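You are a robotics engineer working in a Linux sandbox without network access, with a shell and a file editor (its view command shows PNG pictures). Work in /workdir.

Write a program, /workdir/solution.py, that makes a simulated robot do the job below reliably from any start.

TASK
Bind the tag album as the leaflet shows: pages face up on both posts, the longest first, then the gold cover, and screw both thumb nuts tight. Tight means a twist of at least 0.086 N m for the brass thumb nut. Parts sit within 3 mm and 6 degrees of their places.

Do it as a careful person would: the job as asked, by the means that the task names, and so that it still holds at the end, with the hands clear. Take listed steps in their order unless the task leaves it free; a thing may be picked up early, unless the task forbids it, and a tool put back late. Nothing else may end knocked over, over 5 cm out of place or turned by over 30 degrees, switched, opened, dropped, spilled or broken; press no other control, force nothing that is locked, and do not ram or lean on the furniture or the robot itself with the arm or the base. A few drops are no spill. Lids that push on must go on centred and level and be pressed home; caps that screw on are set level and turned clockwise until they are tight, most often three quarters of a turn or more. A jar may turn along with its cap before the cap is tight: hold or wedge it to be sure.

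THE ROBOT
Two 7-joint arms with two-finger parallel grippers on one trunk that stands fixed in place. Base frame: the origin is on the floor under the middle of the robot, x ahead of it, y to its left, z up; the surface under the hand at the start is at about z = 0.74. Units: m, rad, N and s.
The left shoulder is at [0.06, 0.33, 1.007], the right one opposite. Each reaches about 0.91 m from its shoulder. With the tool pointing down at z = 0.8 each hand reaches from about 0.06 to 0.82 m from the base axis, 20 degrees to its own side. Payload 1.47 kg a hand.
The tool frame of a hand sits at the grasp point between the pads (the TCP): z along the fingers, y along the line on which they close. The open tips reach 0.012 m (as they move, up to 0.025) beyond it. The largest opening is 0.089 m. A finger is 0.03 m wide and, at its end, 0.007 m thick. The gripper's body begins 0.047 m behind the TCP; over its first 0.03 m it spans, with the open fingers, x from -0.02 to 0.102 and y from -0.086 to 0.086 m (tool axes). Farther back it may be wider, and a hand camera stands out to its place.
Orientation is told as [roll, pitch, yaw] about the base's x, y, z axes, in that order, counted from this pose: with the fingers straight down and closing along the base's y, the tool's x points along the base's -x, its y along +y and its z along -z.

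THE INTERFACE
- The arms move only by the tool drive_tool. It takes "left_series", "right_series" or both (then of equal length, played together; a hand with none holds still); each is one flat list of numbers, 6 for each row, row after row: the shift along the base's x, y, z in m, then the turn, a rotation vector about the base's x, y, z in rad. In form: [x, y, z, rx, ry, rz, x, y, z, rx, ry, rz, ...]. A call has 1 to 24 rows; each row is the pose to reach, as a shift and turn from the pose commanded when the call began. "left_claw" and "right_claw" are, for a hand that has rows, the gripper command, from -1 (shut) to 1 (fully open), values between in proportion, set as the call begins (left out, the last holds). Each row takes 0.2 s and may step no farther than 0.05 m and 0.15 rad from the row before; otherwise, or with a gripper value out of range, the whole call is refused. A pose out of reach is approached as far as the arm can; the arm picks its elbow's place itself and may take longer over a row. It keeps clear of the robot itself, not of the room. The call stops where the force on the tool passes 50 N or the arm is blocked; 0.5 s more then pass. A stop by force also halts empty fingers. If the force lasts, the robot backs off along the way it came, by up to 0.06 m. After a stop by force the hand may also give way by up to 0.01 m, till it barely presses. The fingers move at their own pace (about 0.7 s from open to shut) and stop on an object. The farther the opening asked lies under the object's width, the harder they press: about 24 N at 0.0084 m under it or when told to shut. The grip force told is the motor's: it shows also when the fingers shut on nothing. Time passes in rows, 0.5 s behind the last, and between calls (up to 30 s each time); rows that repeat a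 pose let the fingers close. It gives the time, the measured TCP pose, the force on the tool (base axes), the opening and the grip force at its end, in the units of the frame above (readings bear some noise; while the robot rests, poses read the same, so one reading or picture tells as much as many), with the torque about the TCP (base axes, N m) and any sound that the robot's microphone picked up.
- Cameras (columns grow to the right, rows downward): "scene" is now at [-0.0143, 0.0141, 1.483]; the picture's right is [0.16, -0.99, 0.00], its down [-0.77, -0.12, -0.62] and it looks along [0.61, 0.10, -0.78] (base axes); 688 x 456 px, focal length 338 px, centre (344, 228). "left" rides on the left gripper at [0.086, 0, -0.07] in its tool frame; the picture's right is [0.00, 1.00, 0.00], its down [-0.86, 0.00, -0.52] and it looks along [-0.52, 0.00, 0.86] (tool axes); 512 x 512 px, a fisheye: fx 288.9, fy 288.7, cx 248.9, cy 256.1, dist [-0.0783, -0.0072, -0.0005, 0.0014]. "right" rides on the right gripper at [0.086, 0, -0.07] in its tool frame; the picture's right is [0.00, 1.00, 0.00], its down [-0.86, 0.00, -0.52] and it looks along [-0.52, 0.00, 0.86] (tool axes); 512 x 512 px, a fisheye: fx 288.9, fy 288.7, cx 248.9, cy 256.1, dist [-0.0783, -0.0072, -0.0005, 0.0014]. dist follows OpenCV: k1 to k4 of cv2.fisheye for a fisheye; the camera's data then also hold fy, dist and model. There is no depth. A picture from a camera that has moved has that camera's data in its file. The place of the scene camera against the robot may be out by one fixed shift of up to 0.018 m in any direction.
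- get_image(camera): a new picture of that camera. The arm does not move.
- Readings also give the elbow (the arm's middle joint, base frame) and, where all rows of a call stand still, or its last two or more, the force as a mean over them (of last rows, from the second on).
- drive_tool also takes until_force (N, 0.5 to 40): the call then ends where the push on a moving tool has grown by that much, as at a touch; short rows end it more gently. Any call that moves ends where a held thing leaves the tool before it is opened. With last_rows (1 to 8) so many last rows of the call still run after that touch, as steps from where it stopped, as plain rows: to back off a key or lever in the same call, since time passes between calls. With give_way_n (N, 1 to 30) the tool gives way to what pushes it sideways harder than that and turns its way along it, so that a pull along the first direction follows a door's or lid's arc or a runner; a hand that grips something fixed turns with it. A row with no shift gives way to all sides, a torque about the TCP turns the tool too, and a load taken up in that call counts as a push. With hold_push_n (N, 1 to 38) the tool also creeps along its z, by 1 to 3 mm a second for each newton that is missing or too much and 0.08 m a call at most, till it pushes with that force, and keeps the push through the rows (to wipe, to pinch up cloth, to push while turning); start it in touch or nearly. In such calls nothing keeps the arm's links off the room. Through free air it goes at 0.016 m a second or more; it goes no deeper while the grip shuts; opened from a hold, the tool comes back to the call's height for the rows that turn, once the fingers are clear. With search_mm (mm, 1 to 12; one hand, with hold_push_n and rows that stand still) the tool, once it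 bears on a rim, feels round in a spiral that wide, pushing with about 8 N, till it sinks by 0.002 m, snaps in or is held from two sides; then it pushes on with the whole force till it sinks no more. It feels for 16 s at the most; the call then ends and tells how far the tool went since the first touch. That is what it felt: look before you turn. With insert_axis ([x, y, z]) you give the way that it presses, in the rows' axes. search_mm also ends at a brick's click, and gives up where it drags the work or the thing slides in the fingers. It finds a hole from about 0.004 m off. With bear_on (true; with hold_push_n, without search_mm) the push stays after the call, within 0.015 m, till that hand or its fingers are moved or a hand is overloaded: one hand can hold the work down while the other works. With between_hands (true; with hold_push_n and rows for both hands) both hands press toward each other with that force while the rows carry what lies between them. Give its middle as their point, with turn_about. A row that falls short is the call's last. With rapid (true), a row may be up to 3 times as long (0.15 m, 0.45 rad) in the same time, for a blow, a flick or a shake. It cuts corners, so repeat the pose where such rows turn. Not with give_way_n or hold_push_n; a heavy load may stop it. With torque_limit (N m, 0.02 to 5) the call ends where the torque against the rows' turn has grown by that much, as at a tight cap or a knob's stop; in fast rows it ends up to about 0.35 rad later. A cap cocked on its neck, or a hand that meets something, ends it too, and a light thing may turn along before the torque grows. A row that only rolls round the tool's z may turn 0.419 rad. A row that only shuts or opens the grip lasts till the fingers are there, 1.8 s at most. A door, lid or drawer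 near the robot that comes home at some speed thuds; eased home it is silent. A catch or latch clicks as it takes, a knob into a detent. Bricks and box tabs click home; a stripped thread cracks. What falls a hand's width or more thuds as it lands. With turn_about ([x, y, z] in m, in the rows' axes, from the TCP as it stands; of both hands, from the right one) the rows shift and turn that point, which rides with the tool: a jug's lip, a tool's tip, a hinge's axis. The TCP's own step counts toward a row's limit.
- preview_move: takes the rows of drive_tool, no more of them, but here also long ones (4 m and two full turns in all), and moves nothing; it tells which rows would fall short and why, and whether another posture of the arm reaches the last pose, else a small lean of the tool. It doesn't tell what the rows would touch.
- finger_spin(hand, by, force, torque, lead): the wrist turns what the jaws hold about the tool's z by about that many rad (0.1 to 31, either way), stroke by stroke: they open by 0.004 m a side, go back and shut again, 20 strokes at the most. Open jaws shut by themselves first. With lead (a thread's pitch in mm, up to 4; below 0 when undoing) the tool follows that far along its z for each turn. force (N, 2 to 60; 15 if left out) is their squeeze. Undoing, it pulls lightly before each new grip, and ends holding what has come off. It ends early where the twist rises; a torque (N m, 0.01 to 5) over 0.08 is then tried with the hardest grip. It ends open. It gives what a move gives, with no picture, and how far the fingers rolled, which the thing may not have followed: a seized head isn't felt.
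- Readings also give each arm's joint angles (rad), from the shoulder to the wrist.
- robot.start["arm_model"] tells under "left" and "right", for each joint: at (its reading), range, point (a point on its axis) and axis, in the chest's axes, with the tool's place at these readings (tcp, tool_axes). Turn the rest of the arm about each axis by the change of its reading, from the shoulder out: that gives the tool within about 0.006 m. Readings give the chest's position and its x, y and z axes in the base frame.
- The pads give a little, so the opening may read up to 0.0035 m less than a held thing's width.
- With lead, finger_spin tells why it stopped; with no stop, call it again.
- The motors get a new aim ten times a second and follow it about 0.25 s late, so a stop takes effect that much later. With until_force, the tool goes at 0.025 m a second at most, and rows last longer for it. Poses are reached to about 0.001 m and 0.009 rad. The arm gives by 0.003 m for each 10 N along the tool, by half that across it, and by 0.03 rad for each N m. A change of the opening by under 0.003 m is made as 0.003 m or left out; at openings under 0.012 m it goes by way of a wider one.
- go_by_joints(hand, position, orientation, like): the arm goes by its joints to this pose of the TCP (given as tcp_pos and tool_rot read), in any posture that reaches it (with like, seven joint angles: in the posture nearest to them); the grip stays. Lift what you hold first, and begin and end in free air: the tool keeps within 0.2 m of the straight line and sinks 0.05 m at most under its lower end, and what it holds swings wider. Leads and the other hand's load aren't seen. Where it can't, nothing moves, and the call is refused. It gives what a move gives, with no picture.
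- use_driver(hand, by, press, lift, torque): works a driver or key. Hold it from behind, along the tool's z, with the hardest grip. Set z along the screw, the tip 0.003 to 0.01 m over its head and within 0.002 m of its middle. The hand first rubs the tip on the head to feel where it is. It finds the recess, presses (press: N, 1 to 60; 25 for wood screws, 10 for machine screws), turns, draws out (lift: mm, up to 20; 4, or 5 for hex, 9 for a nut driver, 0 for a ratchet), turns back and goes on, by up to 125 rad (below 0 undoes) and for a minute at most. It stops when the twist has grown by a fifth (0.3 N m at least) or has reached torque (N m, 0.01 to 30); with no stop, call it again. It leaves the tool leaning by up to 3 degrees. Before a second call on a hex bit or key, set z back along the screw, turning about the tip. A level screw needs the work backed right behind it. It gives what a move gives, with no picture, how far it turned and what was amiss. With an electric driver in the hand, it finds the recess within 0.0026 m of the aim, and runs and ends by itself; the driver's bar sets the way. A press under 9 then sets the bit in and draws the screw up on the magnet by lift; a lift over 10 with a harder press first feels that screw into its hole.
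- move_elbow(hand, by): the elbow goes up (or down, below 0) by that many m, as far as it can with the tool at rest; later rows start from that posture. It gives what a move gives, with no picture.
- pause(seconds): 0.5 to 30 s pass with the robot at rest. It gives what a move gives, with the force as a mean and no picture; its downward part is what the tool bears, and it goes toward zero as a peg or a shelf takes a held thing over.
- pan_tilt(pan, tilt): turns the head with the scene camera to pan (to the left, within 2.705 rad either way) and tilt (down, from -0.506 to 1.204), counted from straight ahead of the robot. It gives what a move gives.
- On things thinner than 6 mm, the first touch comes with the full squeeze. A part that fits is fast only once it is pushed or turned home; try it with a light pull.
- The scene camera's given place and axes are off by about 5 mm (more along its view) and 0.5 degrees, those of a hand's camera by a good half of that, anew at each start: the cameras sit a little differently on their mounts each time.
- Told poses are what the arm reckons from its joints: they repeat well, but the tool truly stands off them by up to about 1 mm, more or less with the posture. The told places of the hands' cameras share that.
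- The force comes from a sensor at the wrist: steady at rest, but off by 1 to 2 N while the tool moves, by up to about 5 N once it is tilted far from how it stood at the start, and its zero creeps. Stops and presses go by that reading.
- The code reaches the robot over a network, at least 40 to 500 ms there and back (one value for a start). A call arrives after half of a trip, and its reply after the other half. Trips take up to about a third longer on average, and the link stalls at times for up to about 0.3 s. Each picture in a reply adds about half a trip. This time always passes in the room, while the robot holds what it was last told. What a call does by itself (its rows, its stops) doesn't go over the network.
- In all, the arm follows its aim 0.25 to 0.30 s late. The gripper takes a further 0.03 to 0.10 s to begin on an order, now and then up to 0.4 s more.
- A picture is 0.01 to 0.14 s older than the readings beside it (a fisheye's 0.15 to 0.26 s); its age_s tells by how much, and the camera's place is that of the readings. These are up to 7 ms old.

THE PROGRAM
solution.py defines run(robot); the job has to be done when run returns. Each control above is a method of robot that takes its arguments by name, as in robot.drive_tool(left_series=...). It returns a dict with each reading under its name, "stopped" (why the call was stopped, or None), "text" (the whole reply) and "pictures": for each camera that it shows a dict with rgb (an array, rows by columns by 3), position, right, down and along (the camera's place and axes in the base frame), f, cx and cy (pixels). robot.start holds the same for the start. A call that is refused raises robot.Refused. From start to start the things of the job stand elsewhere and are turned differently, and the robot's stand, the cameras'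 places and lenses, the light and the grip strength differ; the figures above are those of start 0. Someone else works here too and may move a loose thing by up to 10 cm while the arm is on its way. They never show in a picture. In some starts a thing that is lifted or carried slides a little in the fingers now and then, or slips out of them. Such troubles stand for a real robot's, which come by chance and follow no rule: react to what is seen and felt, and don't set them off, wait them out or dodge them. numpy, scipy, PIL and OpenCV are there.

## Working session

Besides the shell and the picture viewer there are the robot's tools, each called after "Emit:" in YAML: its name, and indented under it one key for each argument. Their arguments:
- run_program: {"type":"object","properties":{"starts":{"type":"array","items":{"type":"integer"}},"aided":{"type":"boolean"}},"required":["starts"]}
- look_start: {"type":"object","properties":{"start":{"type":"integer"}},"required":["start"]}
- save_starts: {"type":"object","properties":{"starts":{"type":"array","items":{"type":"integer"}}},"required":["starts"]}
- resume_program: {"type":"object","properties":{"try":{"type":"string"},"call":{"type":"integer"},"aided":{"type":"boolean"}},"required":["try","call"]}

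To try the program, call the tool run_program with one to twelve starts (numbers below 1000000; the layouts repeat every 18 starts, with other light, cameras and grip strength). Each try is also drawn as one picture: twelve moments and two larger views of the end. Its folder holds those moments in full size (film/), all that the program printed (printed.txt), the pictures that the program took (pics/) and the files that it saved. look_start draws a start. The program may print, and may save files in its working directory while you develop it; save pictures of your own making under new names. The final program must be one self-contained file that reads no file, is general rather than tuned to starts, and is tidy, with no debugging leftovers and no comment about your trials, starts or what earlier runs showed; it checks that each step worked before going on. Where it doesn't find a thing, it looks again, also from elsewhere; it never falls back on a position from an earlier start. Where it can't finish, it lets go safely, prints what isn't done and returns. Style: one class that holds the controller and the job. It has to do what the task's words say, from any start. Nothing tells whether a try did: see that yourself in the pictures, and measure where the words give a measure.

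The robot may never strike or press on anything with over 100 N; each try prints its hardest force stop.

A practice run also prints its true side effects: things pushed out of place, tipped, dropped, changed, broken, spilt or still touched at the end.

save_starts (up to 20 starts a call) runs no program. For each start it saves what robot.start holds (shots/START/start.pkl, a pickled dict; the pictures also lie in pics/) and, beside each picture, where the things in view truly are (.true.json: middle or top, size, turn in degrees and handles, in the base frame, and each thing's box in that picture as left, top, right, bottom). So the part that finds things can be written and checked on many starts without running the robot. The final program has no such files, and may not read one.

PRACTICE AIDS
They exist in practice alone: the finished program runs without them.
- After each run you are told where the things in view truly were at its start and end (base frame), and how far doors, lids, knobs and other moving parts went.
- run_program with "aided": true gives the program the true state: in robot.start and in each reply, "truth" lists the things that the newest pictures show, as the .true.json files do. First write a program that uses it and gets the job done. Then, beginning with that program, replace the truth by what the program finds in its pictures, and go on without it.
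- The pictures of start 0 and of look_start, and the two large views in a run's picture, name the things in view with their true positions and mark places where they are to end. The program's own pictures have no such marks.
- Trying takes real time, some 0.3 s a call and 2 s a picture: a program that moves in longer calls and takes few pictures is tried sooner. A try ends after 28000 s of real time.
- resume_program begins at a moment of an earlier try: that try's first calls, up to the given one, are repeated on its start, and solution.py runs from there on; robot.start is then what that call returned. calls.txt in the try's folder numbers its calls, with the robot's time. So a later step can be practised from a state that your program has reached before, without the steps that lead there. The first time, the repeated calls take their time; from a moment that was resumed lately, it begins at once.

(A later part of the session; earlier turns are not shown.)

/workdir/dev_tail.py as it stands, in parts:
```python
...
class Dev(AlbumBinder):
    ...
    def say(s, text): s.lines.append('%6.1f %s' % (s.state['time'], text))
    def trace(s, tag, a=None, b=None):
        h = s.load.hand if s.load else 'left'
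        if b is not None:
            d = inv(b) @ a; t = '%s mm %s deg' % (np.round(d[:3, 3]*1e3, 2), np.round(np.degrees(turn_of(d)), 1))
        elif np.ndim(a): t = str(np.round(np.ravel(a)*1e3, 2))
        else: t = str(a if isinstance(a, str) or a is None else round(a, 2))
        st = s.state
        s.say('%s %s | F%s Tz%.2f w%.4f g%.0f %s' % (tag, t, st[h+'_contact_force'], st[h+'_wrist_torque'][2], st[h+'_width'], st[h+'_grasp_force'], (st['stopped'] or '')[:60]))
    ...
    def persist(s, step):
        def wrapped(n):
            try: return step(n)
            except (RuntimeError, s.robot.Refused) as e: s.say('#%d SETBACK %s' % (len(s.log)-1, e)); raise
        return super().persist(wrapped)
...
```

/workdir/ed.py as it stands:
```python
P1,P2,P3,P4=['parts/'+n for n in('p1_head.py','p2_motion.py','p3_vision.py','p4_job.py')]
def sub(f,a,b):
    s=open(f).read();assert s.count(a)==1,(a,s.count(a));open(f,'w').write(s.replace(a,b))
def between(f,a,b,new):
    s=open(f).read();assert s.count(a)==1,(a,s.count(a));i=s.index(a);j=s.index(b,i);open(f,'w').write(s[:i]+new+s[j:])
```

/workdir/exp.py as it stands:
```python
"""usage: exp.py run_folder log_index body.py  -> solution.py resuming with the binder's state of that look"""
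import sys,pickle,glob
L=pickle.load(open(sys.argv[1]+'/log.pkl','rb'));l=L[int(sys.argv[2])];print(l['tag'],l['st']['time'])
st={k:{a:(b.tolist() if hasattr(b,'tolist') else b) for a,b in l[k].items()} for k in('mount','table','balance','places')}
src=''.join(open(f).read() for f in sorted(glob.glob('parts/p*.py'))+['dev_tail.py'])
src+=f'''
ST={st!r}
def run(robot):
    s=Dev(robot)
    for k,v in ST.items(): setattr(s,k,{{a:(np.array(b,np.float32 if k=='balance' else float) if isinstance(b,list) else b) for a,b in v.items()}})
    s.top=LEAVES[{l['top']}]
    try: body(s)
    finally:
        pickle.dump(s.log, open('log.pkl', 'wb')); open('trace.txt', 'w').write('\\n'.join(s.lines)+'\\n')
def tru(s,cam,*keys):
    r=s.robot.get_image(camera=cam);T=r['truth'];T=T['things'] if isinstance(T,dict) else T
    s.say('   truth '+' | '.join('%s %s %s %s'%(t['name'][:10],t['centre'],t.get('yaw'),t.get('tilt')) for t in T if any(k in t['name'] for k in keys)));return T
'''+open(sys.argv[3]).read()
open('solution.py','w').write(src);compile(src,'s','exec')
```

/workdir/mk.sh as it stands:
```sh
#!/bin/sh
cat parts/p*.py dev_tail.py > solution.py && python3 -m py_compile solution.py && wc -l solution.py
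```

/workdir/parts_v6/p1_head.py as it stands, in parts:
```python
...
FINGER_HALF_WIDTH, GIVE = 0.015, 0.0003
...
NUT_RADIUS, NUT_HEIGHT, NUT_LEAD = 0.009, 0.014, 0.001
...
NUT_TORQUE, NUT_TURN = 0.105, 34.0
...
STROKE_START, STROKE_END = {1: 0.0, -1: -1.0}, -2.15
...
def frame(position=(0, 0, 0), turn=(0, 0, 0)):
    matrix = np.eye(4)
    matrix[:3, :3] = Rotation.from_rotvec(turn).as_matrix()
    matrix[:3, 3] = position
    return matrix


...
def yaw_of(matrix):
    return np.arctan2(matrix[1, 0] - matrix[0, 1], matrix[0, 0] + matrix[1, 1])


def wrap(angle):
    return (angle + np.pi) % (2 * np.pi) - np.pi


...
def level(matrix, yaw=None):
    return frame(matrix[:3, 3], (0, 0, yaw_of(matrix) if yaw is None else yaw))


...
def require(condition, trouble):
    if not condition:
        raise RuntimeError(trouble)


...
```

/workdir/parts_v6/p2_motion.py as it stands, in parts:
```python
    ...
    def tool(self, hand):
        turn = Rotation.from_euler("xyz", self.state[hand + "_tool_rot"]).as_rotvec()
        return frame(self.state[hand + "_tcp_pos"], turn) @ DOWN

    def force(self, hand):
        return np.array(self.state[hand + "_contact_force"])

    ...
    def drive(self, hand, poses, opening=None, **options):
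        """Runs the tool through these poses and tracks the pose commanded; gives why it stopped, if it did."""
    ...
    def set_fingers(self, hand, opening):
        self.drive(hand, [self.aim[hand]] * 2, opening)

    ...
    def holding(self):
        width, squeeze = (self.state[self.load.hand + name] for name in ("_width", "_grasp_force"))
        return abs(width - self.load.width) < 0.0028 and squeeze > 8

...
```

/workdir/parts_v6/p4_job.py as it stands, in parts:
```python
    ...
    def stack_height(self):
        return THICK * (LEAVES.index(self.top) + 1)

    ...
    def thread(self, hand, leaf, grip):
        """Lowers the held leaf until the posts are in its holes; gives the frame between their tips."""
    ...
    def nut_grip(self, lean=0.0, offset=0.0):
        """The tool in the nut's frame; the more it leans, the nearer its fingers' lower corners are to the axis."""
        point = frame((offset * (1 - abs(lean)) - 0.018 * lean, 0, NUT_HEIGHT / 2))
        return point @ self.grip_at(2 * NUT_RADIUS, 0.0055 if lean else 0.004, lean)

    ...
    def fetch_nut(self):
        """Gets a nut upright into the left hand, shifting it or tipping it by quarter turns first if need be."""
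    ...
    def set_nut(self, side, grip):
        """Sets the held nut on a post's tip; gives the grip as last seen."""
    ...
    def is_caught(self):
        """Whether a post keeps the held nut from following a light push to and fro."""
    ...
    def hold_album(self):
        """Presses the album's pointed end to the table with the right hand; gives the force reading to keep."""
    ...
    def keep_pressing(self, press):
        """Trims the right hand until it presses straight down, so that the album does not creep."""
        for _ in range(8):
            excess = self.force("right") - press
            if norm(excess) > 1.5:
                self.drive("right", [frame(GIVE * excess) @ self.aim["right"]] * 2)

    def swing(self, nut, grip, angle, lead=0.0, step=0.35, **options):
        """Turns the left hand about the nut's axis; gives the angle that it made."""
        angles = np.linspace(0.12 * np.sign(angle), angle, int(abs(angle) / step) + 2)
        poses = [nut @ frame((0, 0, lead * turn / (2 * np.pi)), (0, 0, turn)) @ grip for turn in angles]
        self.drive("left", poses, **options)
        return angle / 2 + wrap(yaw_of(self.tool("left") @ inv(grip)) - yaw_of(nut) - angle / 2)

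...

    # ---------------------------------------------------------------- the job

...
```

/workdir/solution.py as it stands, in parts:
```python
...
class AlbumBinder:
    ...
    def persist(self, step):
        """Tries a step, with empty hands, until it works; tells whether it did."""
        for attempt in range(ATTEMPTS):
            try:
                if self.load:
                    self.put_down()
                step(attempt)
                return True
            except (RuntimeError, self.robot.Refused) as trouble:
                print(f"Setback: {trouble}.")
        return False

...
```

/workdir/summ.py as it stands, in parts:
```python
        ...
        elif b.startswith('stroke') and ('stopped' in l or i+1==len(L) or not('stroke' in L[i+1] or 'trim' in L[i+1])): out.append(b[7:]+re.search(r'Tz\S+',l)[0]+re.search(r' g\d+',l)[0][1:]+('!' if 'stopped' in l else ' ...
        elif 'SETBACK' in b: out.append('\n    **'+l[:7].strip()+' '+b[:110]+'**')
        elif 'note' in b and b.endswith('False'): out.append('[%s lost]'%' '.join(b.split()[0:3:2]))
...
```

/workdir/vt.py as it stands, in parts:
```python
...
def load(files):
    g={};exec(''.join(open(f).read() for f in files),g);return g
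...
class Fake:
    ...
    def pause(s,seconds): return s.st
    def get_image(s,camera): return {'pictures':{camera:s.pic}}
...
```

```bash
cd /workdir && grep -E " (824\.1|831\.2|846\.2|847\.9) " runs/031_start144/calls.txt; grep -E " (899\.1|910\.5|912\.0) " runs/031_start146/calls.txt; cat > e15.py <<'E'
def body(s):
    s.load=Record(hand='left',width=.018,home=None,tries=0)
    grip=s.nut_grip();axis=level(s.tool('left')@inv(grip));a=0
    def rep(tag):
        t=s.state['left_wrist_torque'][2];s.state=s.robot.pause(seconds=.5)
        T=s.robot.get_image(camera='left')['truth'];T=T['things'] if isinstance(T,dict) else T
        n=min((t for t in T if 'nut' in t['name']),key=lambda t:norm(t['centre'][:2]-axis[:2,3]))
        print('%s a%.2f Tz%.2f then %.2f w%.4f nut %s back %s'%(tag,a,t,s.state['left_wrist_torque'][2],s.state['left_width'],n['yaw'],[t['yaw'] for t in T if 'album' in t['name']][:2]))
    rep('start')
    for k in range(6):
        a+=s.swing(axis@frame(turn=(0,0,a)),grip,-.13,step=.1);rep('turn')
    s.set_fingers('left',.024);rep('open')
E
python3 exp.py runs/031_start144 45 e15.py
```

```text
421 824.1 s drive_tool
425 831.2 s drive_tool
435 846.2 s drive_tool
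436 847.9 s drive_tool
507 899.1 s drive_tool
516 910.5 s drive_tool
517 912.0 s drive_tool
search/look_down 581.4
```

Emit:
resume_program:
  try: "031_start144"
  call: 425
  aided: true

```text
start 144: the program ran to its end; ended at 857 s after 23 calls; force stops 0; side effects: album red is still touched; picture: runs/041_start144/film.png
truly, at the start (base frame, m): album back middle [0.605, 0.097, 0.751], turned -59.0 degrees; red album page middle [0.541, -0.122, 0.757], turned -98.0 degrees; green album page middle [0.719, 0.261, 0.757], turned -88.0 degrees; white album page middle [0.547, 0.254, 0.757], turned -88.0 degrees; blue album page middle [0.712, -0.145, 0.757], turned -98.0 degrees; pink album page middle [0.633, 0.257, 0.757], turned -88.0 degrees; gold album cover middle [0.626, -0.133, 0.757], turned -98.0 degrees; brass thumb nut middle [0.39, 0.074, 0.747], turned 51.0 degrees; brass thumb nut middle [0.642, -0.026, 0.747], turned 168.0 degrees; page rest middle [0.633, 0.257, 0.748], turned -88.0 degrees; white joy topper middle [0.555, -0.29, 0.765], turned -90.0 degrees; page rest middle [0.626, -0.133, 0.748], turned -98.0 degrees; silver jewel middle [0.63, -0.33, 0.765], turned -90.0 degrees; rainbow trimmings board middle [0.64, -0.29, 0.751], turned -90.0 degrees; thick rainbow tag middle [0.705, -0.257, 0.763], turned -90.0 degrees; berry sprig middle [0.685, -0.33, 0.765], turned -90.0 degrees
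truly, at the end (base frame, m): album back middle [0.604, 0.098, 0.751], turned -64.0 degrees; red album page middle [0.602, 0.103, 0.744], turned -63.0 degrees; green album page middle [0.599, 0.108, 0.746], turned -63.0 degrees; white album page middle [0.596, 0.113, 0.749], turned -64.0 degrees; blue album page middle [0.594, 0.118, 0.751], turned -64.0 degrees; pink album page middle [0.591, 0.123, 0.753], turned -65.0 degrees; gold album cover middle [0.589, 0.128, 0.756], turned -64.0 degrees; brass thumb nut middle [0.561, 0.147, 0.764], turned -37.0 degrees; brass thumb nut middle [0.592, 0.162, 0.764], turned 50.0 degrees; page rest middle [0.633, 0.257, 0.748], turned -88.0 degrees; page rest middle [0.626, -0.133, 0.748], turned -98.0 degrees; album leaflet middle [0.905, 0.025, 0.873], turned -93.0 degrees; thick rainbow tag middle [0.705, -0.257, 0.763], turned -90.0 degrees; rainbow trimmings board middle [0.64, -0.29, 0.751], turned -90.0 degrees; white joy topper middle [0.555, -0.29, 0.765], turned -90.0 degrees; berry sprig middle [0.685, -0.33, 0.765], turned -90.0 degrees
start a0.00 Tz-0.04 then -0.07 w0.0176 nut -21.0 back [-62.0, -61.0]
turn a-0.13 Tz0.06 then 0.03 w0.0176 nut -22.0 back [-62.0, -61.0]
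turn a-0.25 Tz0.05 then 0.00 w0.0179 nut -24.0 back [-63.0, -62.0]
turn a-0.38 Tz0.06 then 0.05 w0.0179 nut -28.0 back [-63.0, -62.0]
turn a-0.50 Tz0.07 then 0.07 w0.0179 nut -33.0 back [-63.0, -62.0]
turn a-0.63 Tz0.10 then 0.08 w0.0176 nut -36.0 back [-63.0, -62.0]
turn a-0.75 Tz0.14 then 0.08 w0.0176 nut -37.0 back [-64.0, -63.0]
open a-0.75 Tz-0.02 then -0.02 w0.0240 nut -37.0 back [-64.0, -63.0]
```

Emit:
resume_program:
  try: "031_start144"
  call: 436
  aided: true

```text
start 144: the program ran to its end; ended at 873 s after 23 calls; force stops 0; side effects: album red is still touched; picture: runs/042_start144/film.png
truly, at the start (base frame, m): album back middle [0.605, 0.097, 0.751], turned -59.0 degrees; red album page middle [0.541, -0.122, 0.757], turned -98.0 degrees; green album page middle [0.719, 0.261, 0.757], turned -88.0 degrees; white album page middle [0.547, 0.254, 0.757], turned -88.0 degrees; blue album page middle [0.712, -0.145, 0.757], turned -98.0 degrees; pink album page middle [0.633, 0.257, 0.757], turned -88.0 degrees; gold album cover middle [0.626, -0.133, 0.757], turned -98.0 degrees; brass thumb nut middle [0.39, 0.074, 0.747], turned 51.0 degrees; brass thumb nut middle [0.642, -0.026, 0.747], turned 168.0 degrees; page rest middle [0.633, 0.257, 0.748], turned -88.0 degrees; white joy topper middle [0.555, -0.29, 0.765], turned -90.0 degrees; page rest middle [0.626, -0.133, 0.748], turned -98.0 degrees; silver jewel middle [0.63, -0.33, 0.765], turned -90.0 degrees; rainbow trimmings board middle [0.64, -0.29, 0.751], turned -90.0 degrees; thick rainbow tag middle [0.705, -0.257, 0.763], turned -90.0 degrees; berry sprig middle [0.685, -0.33, 0.765], turned -90.0 degrees
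truly, at the end (base frame, m): album back middle [0.605, 0.098, 0.751], turned -65.0 degrees; red album page middle [0.603, 0.104, 0.744], turned -64.0 degrees; green album page middle [0.601, 0.108, 0.746], turned -64.0 degrees; white album page middle [0.598, 0.113, 0.749], turned -64.0 degrees; blue album page middle [0.595, 0.118, 0.751], turned -64.0 degrees; pink album page middle [0.593, 0.123, 0.753], turned -65.0 degrees; gold album cover middle [0.59, 0.128, 0.756], turned -65.0 degrees; brass thumb nut middle [0.563, 0.147, 0.764], turned -37.0 degrees; brass thumb nut middle [0.593, 0.162, 0.764], turned 50.0 degrees; page rest middle [0.633, 0.257, 0.748], turned -88.0 degrees; page rest middle [0.626, -0.133, 0.748], turned -98.0 degrees; album leaflet middle [0.905, 0.025, 0.873], turned -93.0 degrees; thick rainbow tag middle [0.705, -0.257, 0.763], turned -90.0 degrees; rainbow trimmings board middle [0.64, -0.29, 0.751], turned -90.0 degrees; white joy topper middle [0.555, -0.29, 0.765], turned -90.0 degrees; berry sprig middle [0.685, -0.33, 0.765], turned -90.0 degrees
start a0.00 Tz0.06 then 0.03 w0.0176 nut -32.0 back [-63.0, -62.0]
turn a-0.13 Tz0.12 then 0.12 w0.0176 nut -34.0 back [-63.0, -62.0]
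turn a-0.26 Tz0.07 then 0.10 w0.0179 nut -35.0 back [-64.0, -63.0]
turn a-0.38 Tz0.07 then 0.02 w0.0179 nut -36.0 back [-64.0, -63.0]
turn a-0.52 Tz0.03 then -0.02 w0.0176 nut -36.0 back [-64.0, -63.0]
turn a-0.65 Tz0.06 then 0.06 w0.0176 nut -36.0 back [-65.0, -64.0]
turn a-0.79 Tz0.13 then 0.08 w0.0179 nut -37.0 back [-65.0, -64.0]
open a-0.79 Tz-0.02 then -0.01 w0.0237 nut -37.0 back [-65.0, -64.0]
```

Emit:
resume_program:
  try: "031_start146"
  call: 517
  aided: true

```text
start 146: the program ran to its end; ended at 932 s after 23 calls; force stops 1, the hardest at 50 N; side effects: album red is still touched; album green is still touched; picture: runs/043_start146/film.png
truly, at the start (base frame, m): album back middle [0.593, 0.024, 0.751], turned -114.0 degrees; red album page middle [0.481, -0.175, 0.757], turned -91.0 degrees; green album page middle [0.622, 0.199, 0.757], turned -87.0 degrees; white album page middle [0.45, 0.189, 0.757], turned -87.0 degrees; blue album page middle [0.653, -0.179, 0.757], turned -91.0 degrees; pink album page middle [0.536, 0.194, 0.757], turned -87.0 degrees; gold album cover middle [0.567, -0.177, 0.757], turned -91.0 degrees; brass thumb nut middle [0.375, 0.003, 0.747], turned 29.0 degrees; brass thumb nut middle [0.706, -0.008, 0.747], turned -177.0 degrees; page rest middle [0.536, 0.194, 0.748], turned -87.0 degrees; page rest middle [0.567, -0.177, 0.748], turned -91.0 degrees; white joy topper middle [0.505, -0.34, 0.765], turned -90.0 degrees
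truly, at the end (base frame, m): album back middle [0.599, 0.023, 0.751], turned -110.0 degrees; red album page middle [0.601, 0.028, 0.744], turned -109.0 degrees; green album page middle [0.604, 0.033, 0.746], turned -109.0 degrees; white album page middle [0.605, 0.039, 0.749], turned -109.0 degrees; blue album page middle [0.608, 0.044, 0.751], turned -109.0 degrees; pink album page middle [0.608, 0.049, 0.753], turned -109.0 degrees; gold album cover middle [0.61, 0.055, 0.756], turned -110.0 degrees; brass thumb nut middle [0.636, 0.077, 0.764], turned -135.0 degrees; brass thumb nut middle [0.604, 0.088, 0.764], turned 9.0 degrees; page rest middle [0.536, 0.194, 0.748], turned -87.0 degrees; page rest middle [0.567, -0.177, 0.748], turned -91.0 degrees; album leaflet middle [0.86, -0.064, 0.873], turned -87.0 degrees; thick rainbow tag middle [0.655, -0.307, 0.763], turned -90.0 degrees; rainbow trimmings board middle [0.59, -0.34, 0.751], turned -90.0 degrees
start a0.00 Tz0.06 then -0.01 w0.0175 nut 13.0 back [-108.0, -107.0]
turn a-0.13 Tz0.11 then 0.07 w0.0175 nut 11.0 back [-108.0, -108.0]
turn a-0.25 Tz0.08 then 0.05 w0.0179 nut 10.0 back [-109.0, -109.0]
turn a-0.38 Tz0.02 then 0.02 w0.0179 nut 10.0 back [-109.0, -109.0]
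turn a-0.51 Tz0.00 then 0.01 w0.0175 nut 10.0 back [-109.0, -109.0]
turn a-0.63 Tz0.05 then 0.04 w0.0179 nut 9.0 back [-110.0, -109.0]
turn a-0.76 Tz0.05 then 0.02 w0.0179 nut 9.0 back [-110.0, -109.0]
open a-0.76 Tz-0.01 then -0.01 w0.0236 nut 9.0 back [-110.0, -109.0]
```

```bash
cd /workdir && ./mk.sh
```

```text
1053 solution.py
```

```bash
cd /workdir && cat > /tmp/e.py <<'E'
from ed import *
if 'def tighten' not in open(P4).read():
    between(P4,"    def swing(self, nut, grip, angle","    # ---------------------------------------------------------------- the job",'''    def swing(self, nut, grip, angle, lead=0.0, **options):
        """Turns the left hand about the nut's axis; gives the angle that it made."""
        angles = np.linspace(0.12 * np.sign(angle), angle, int(abs(angle) / 0.35) + 2)
        poses = [nut @ frame((0, 0, lead * turn / (2 * np.pi)), (0, 0, turn)) @ grip for turn in angles]
        self.drive("left", poses, **options)
        return angle / 2 + wrap(yaw_of(self.tool("left") @ inv(grip)) - yaw_of(nut) - angle / 2)

    def regrip(self, nut):
        """Takes the nut anew at the start of a stroke, centred by how the strain fell when the fingers opened."""
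        strain = self.force("left")
        self.set_fingers("left", 2 * NUT_RADIUS + 0.006)
        nut.axis[:2, 3] += GIVE * (strain - self.force("left"))[:2]
        to_go = NUT_LEAD * max(0.0, NUT_TURN - nut.turned) / (2 * np.pi)
        nut.axis[2, 3] = self.table["left"] + self.stack_height() + to_go
        nut.grip = self.nut_grip()
        nut.angle += self.swing(nut.axis @ frame(turn=(0, 0, nut.angle)), nut.grip, nut.stroke_start - nut.angle)
        nut.idle_twist = self.state["left_wrist_torque"][2]
        self.set_fingers("left", 0)
        require(self.holding(), "the thumb nut fell off its post")

    def run_down(self, nut, press):
        """Turns the nut by strokes until it resists near the end of its thread."""
        for _ in range(40):
            self.keep_pressing(press)
            turn = self.swing(nut.axis @ frame(turn=(0, 0, nut.angle)), nut.grip, STROKE_END - nut.angle, NUT_LEAD,
                              torque_limit=NUT_TORQUE)
            nut.angle, nut.turned = nut.angle + turn, nut.turned - turn
            resists = "torque" in (self.state["stopped"] or "")
            self.trace("stroke", nut.turned)
            self.regrip(nut)
            if nut.turned > (0.75 if resists else 1.15) * NUT_TURN:
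                break

    def tighten(self, nut, press):
        """Turns on in small steps until the fingers slip on the nut; gives the greatest twist measured."""
        self.keep_pressing(press)
        twists = []
        for _ in range(9):
            nut.angle -= 0.1
            self.drive("left", [nut.axis @ frame(turn=(0, 0, nut.angle)) @ nut.grip])
            twists.append(self.state["left_wrist_torque"][2] - nut.idle_twist)
        self.trace("twists", np.array(twists) / 1000)
        return max(twists)

    def fasten(self, side, attempt):
        grip = self.set_nut(side, self.fetch_nut())
        press = self.hold_album()
        require(self.is_caught() or self.is_caught(), "the thumb nut missed its post")
        self.load.home = None
        nut = Record(axis=level(self.tool("left") @ inv(grip)), grip=grip, stroke_start=STROKE_START[side],
                     angle=0.0, turned=0.0, idle_twist=0.0)
        for _ in range(4):
            self.run_down(nut, press)
            twist = self.tighten(nut, press)
            if twist > NUT_TORQUE and nut.turned > 0.75 * NUT_TURN:
                print(f"A thumb nut is tight, at {twist:.2f} N m.")
                return
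        print("Not done: a thumb nut is on its post, but was not felt to be tight.")

''')
    s=open('summ.py').read()
    s=s.replace("        elif 'SETBACK' in b:","        elif b.startswith('twists'): out.append('T'+','.join('%d'%round(100*float(x)) for x in re.findall(r'-?\\d+\\.\\d*',b)))\n        elif 'SETBACK' in b:")
    open('summ.py','w').write(s)
E
PYTHONPATH=. python3 /tmp/e.py && ./mk.sh
```

```text
1069 solution.py
```

View /workdir/runs/031_start146/film.png

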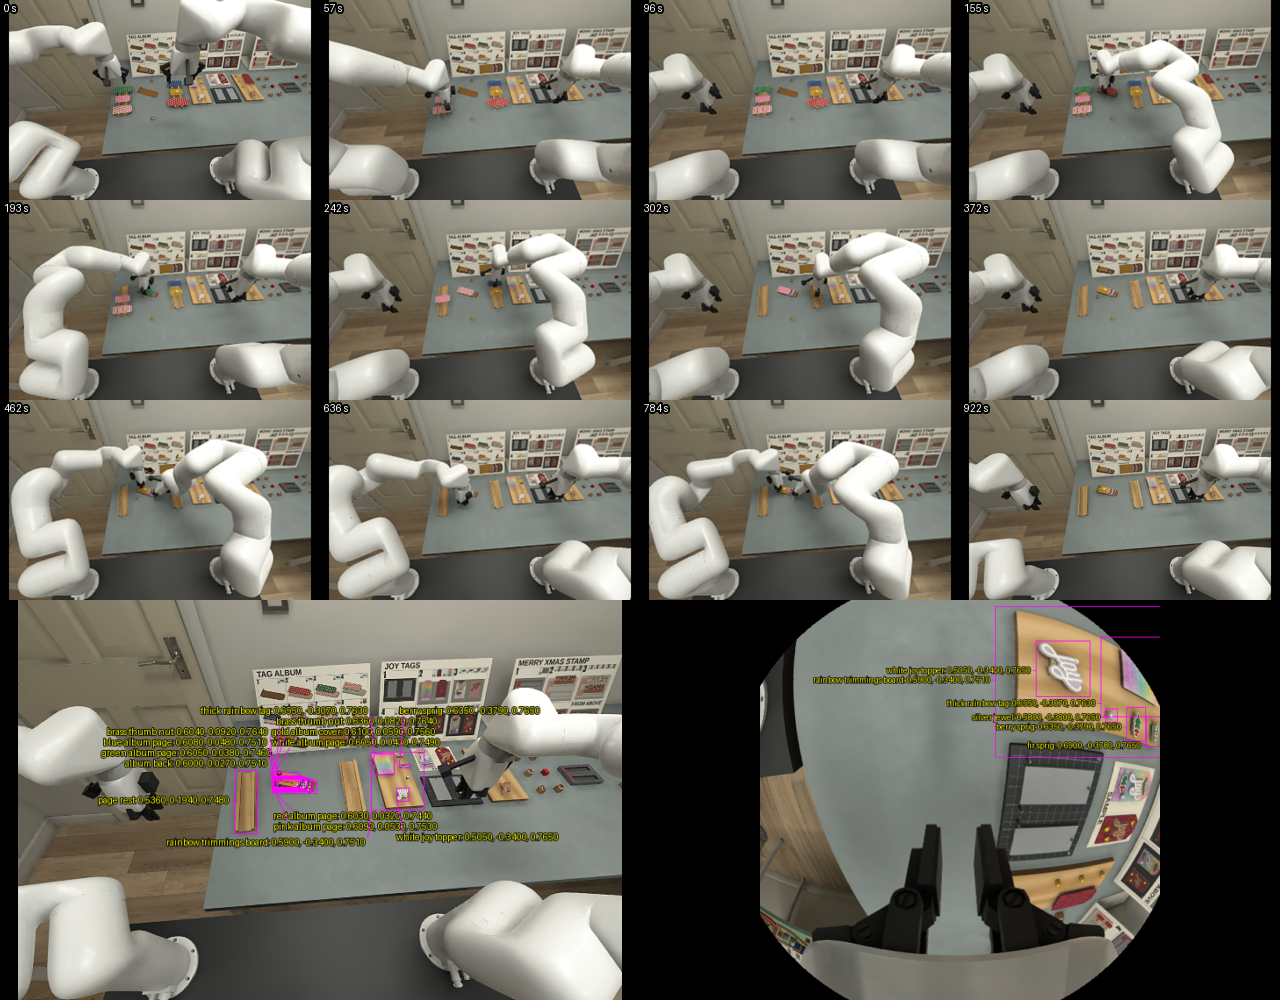

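```bash
cd /workdir && cat > /tmp/e.py <<'E'
from ed import *
if 'LookupError' not in open(P4).read():
    sub(P4,"except (RuntimeError, self.robot.Refused) as trouble:","except (RuntimeError, ValueError, LookupError, cv2.error, self.robot.Refused) as trouble:")
    sub('dev_tail.py',"except (RuntimeError, s.robot.Refused) as e: s.say('#%d SETBACK %s' % (len(s.log)-1, e)); raise","except Exception as e: s.say('#%d SETBACK %s' % (len(s.log)-1, e if isinstance(e, RuntimeError) else 'ODD '+traceback.format_exc())); raise")
E
PYTHONPATH=. python3 /tmp/e.py && ./mk.sh && rm -rf parts_v7 && cp -r parts parts_v7 && cat > clean.sh <<'E'
#!/bin/sh
cat parts/p*.py | grep -v 'self\.trace(' > solution.py && python3 -m py_compile solution.py && wc -l solution.py
E
chmod +x clean.sh
```

```text
1069 solution.py
```

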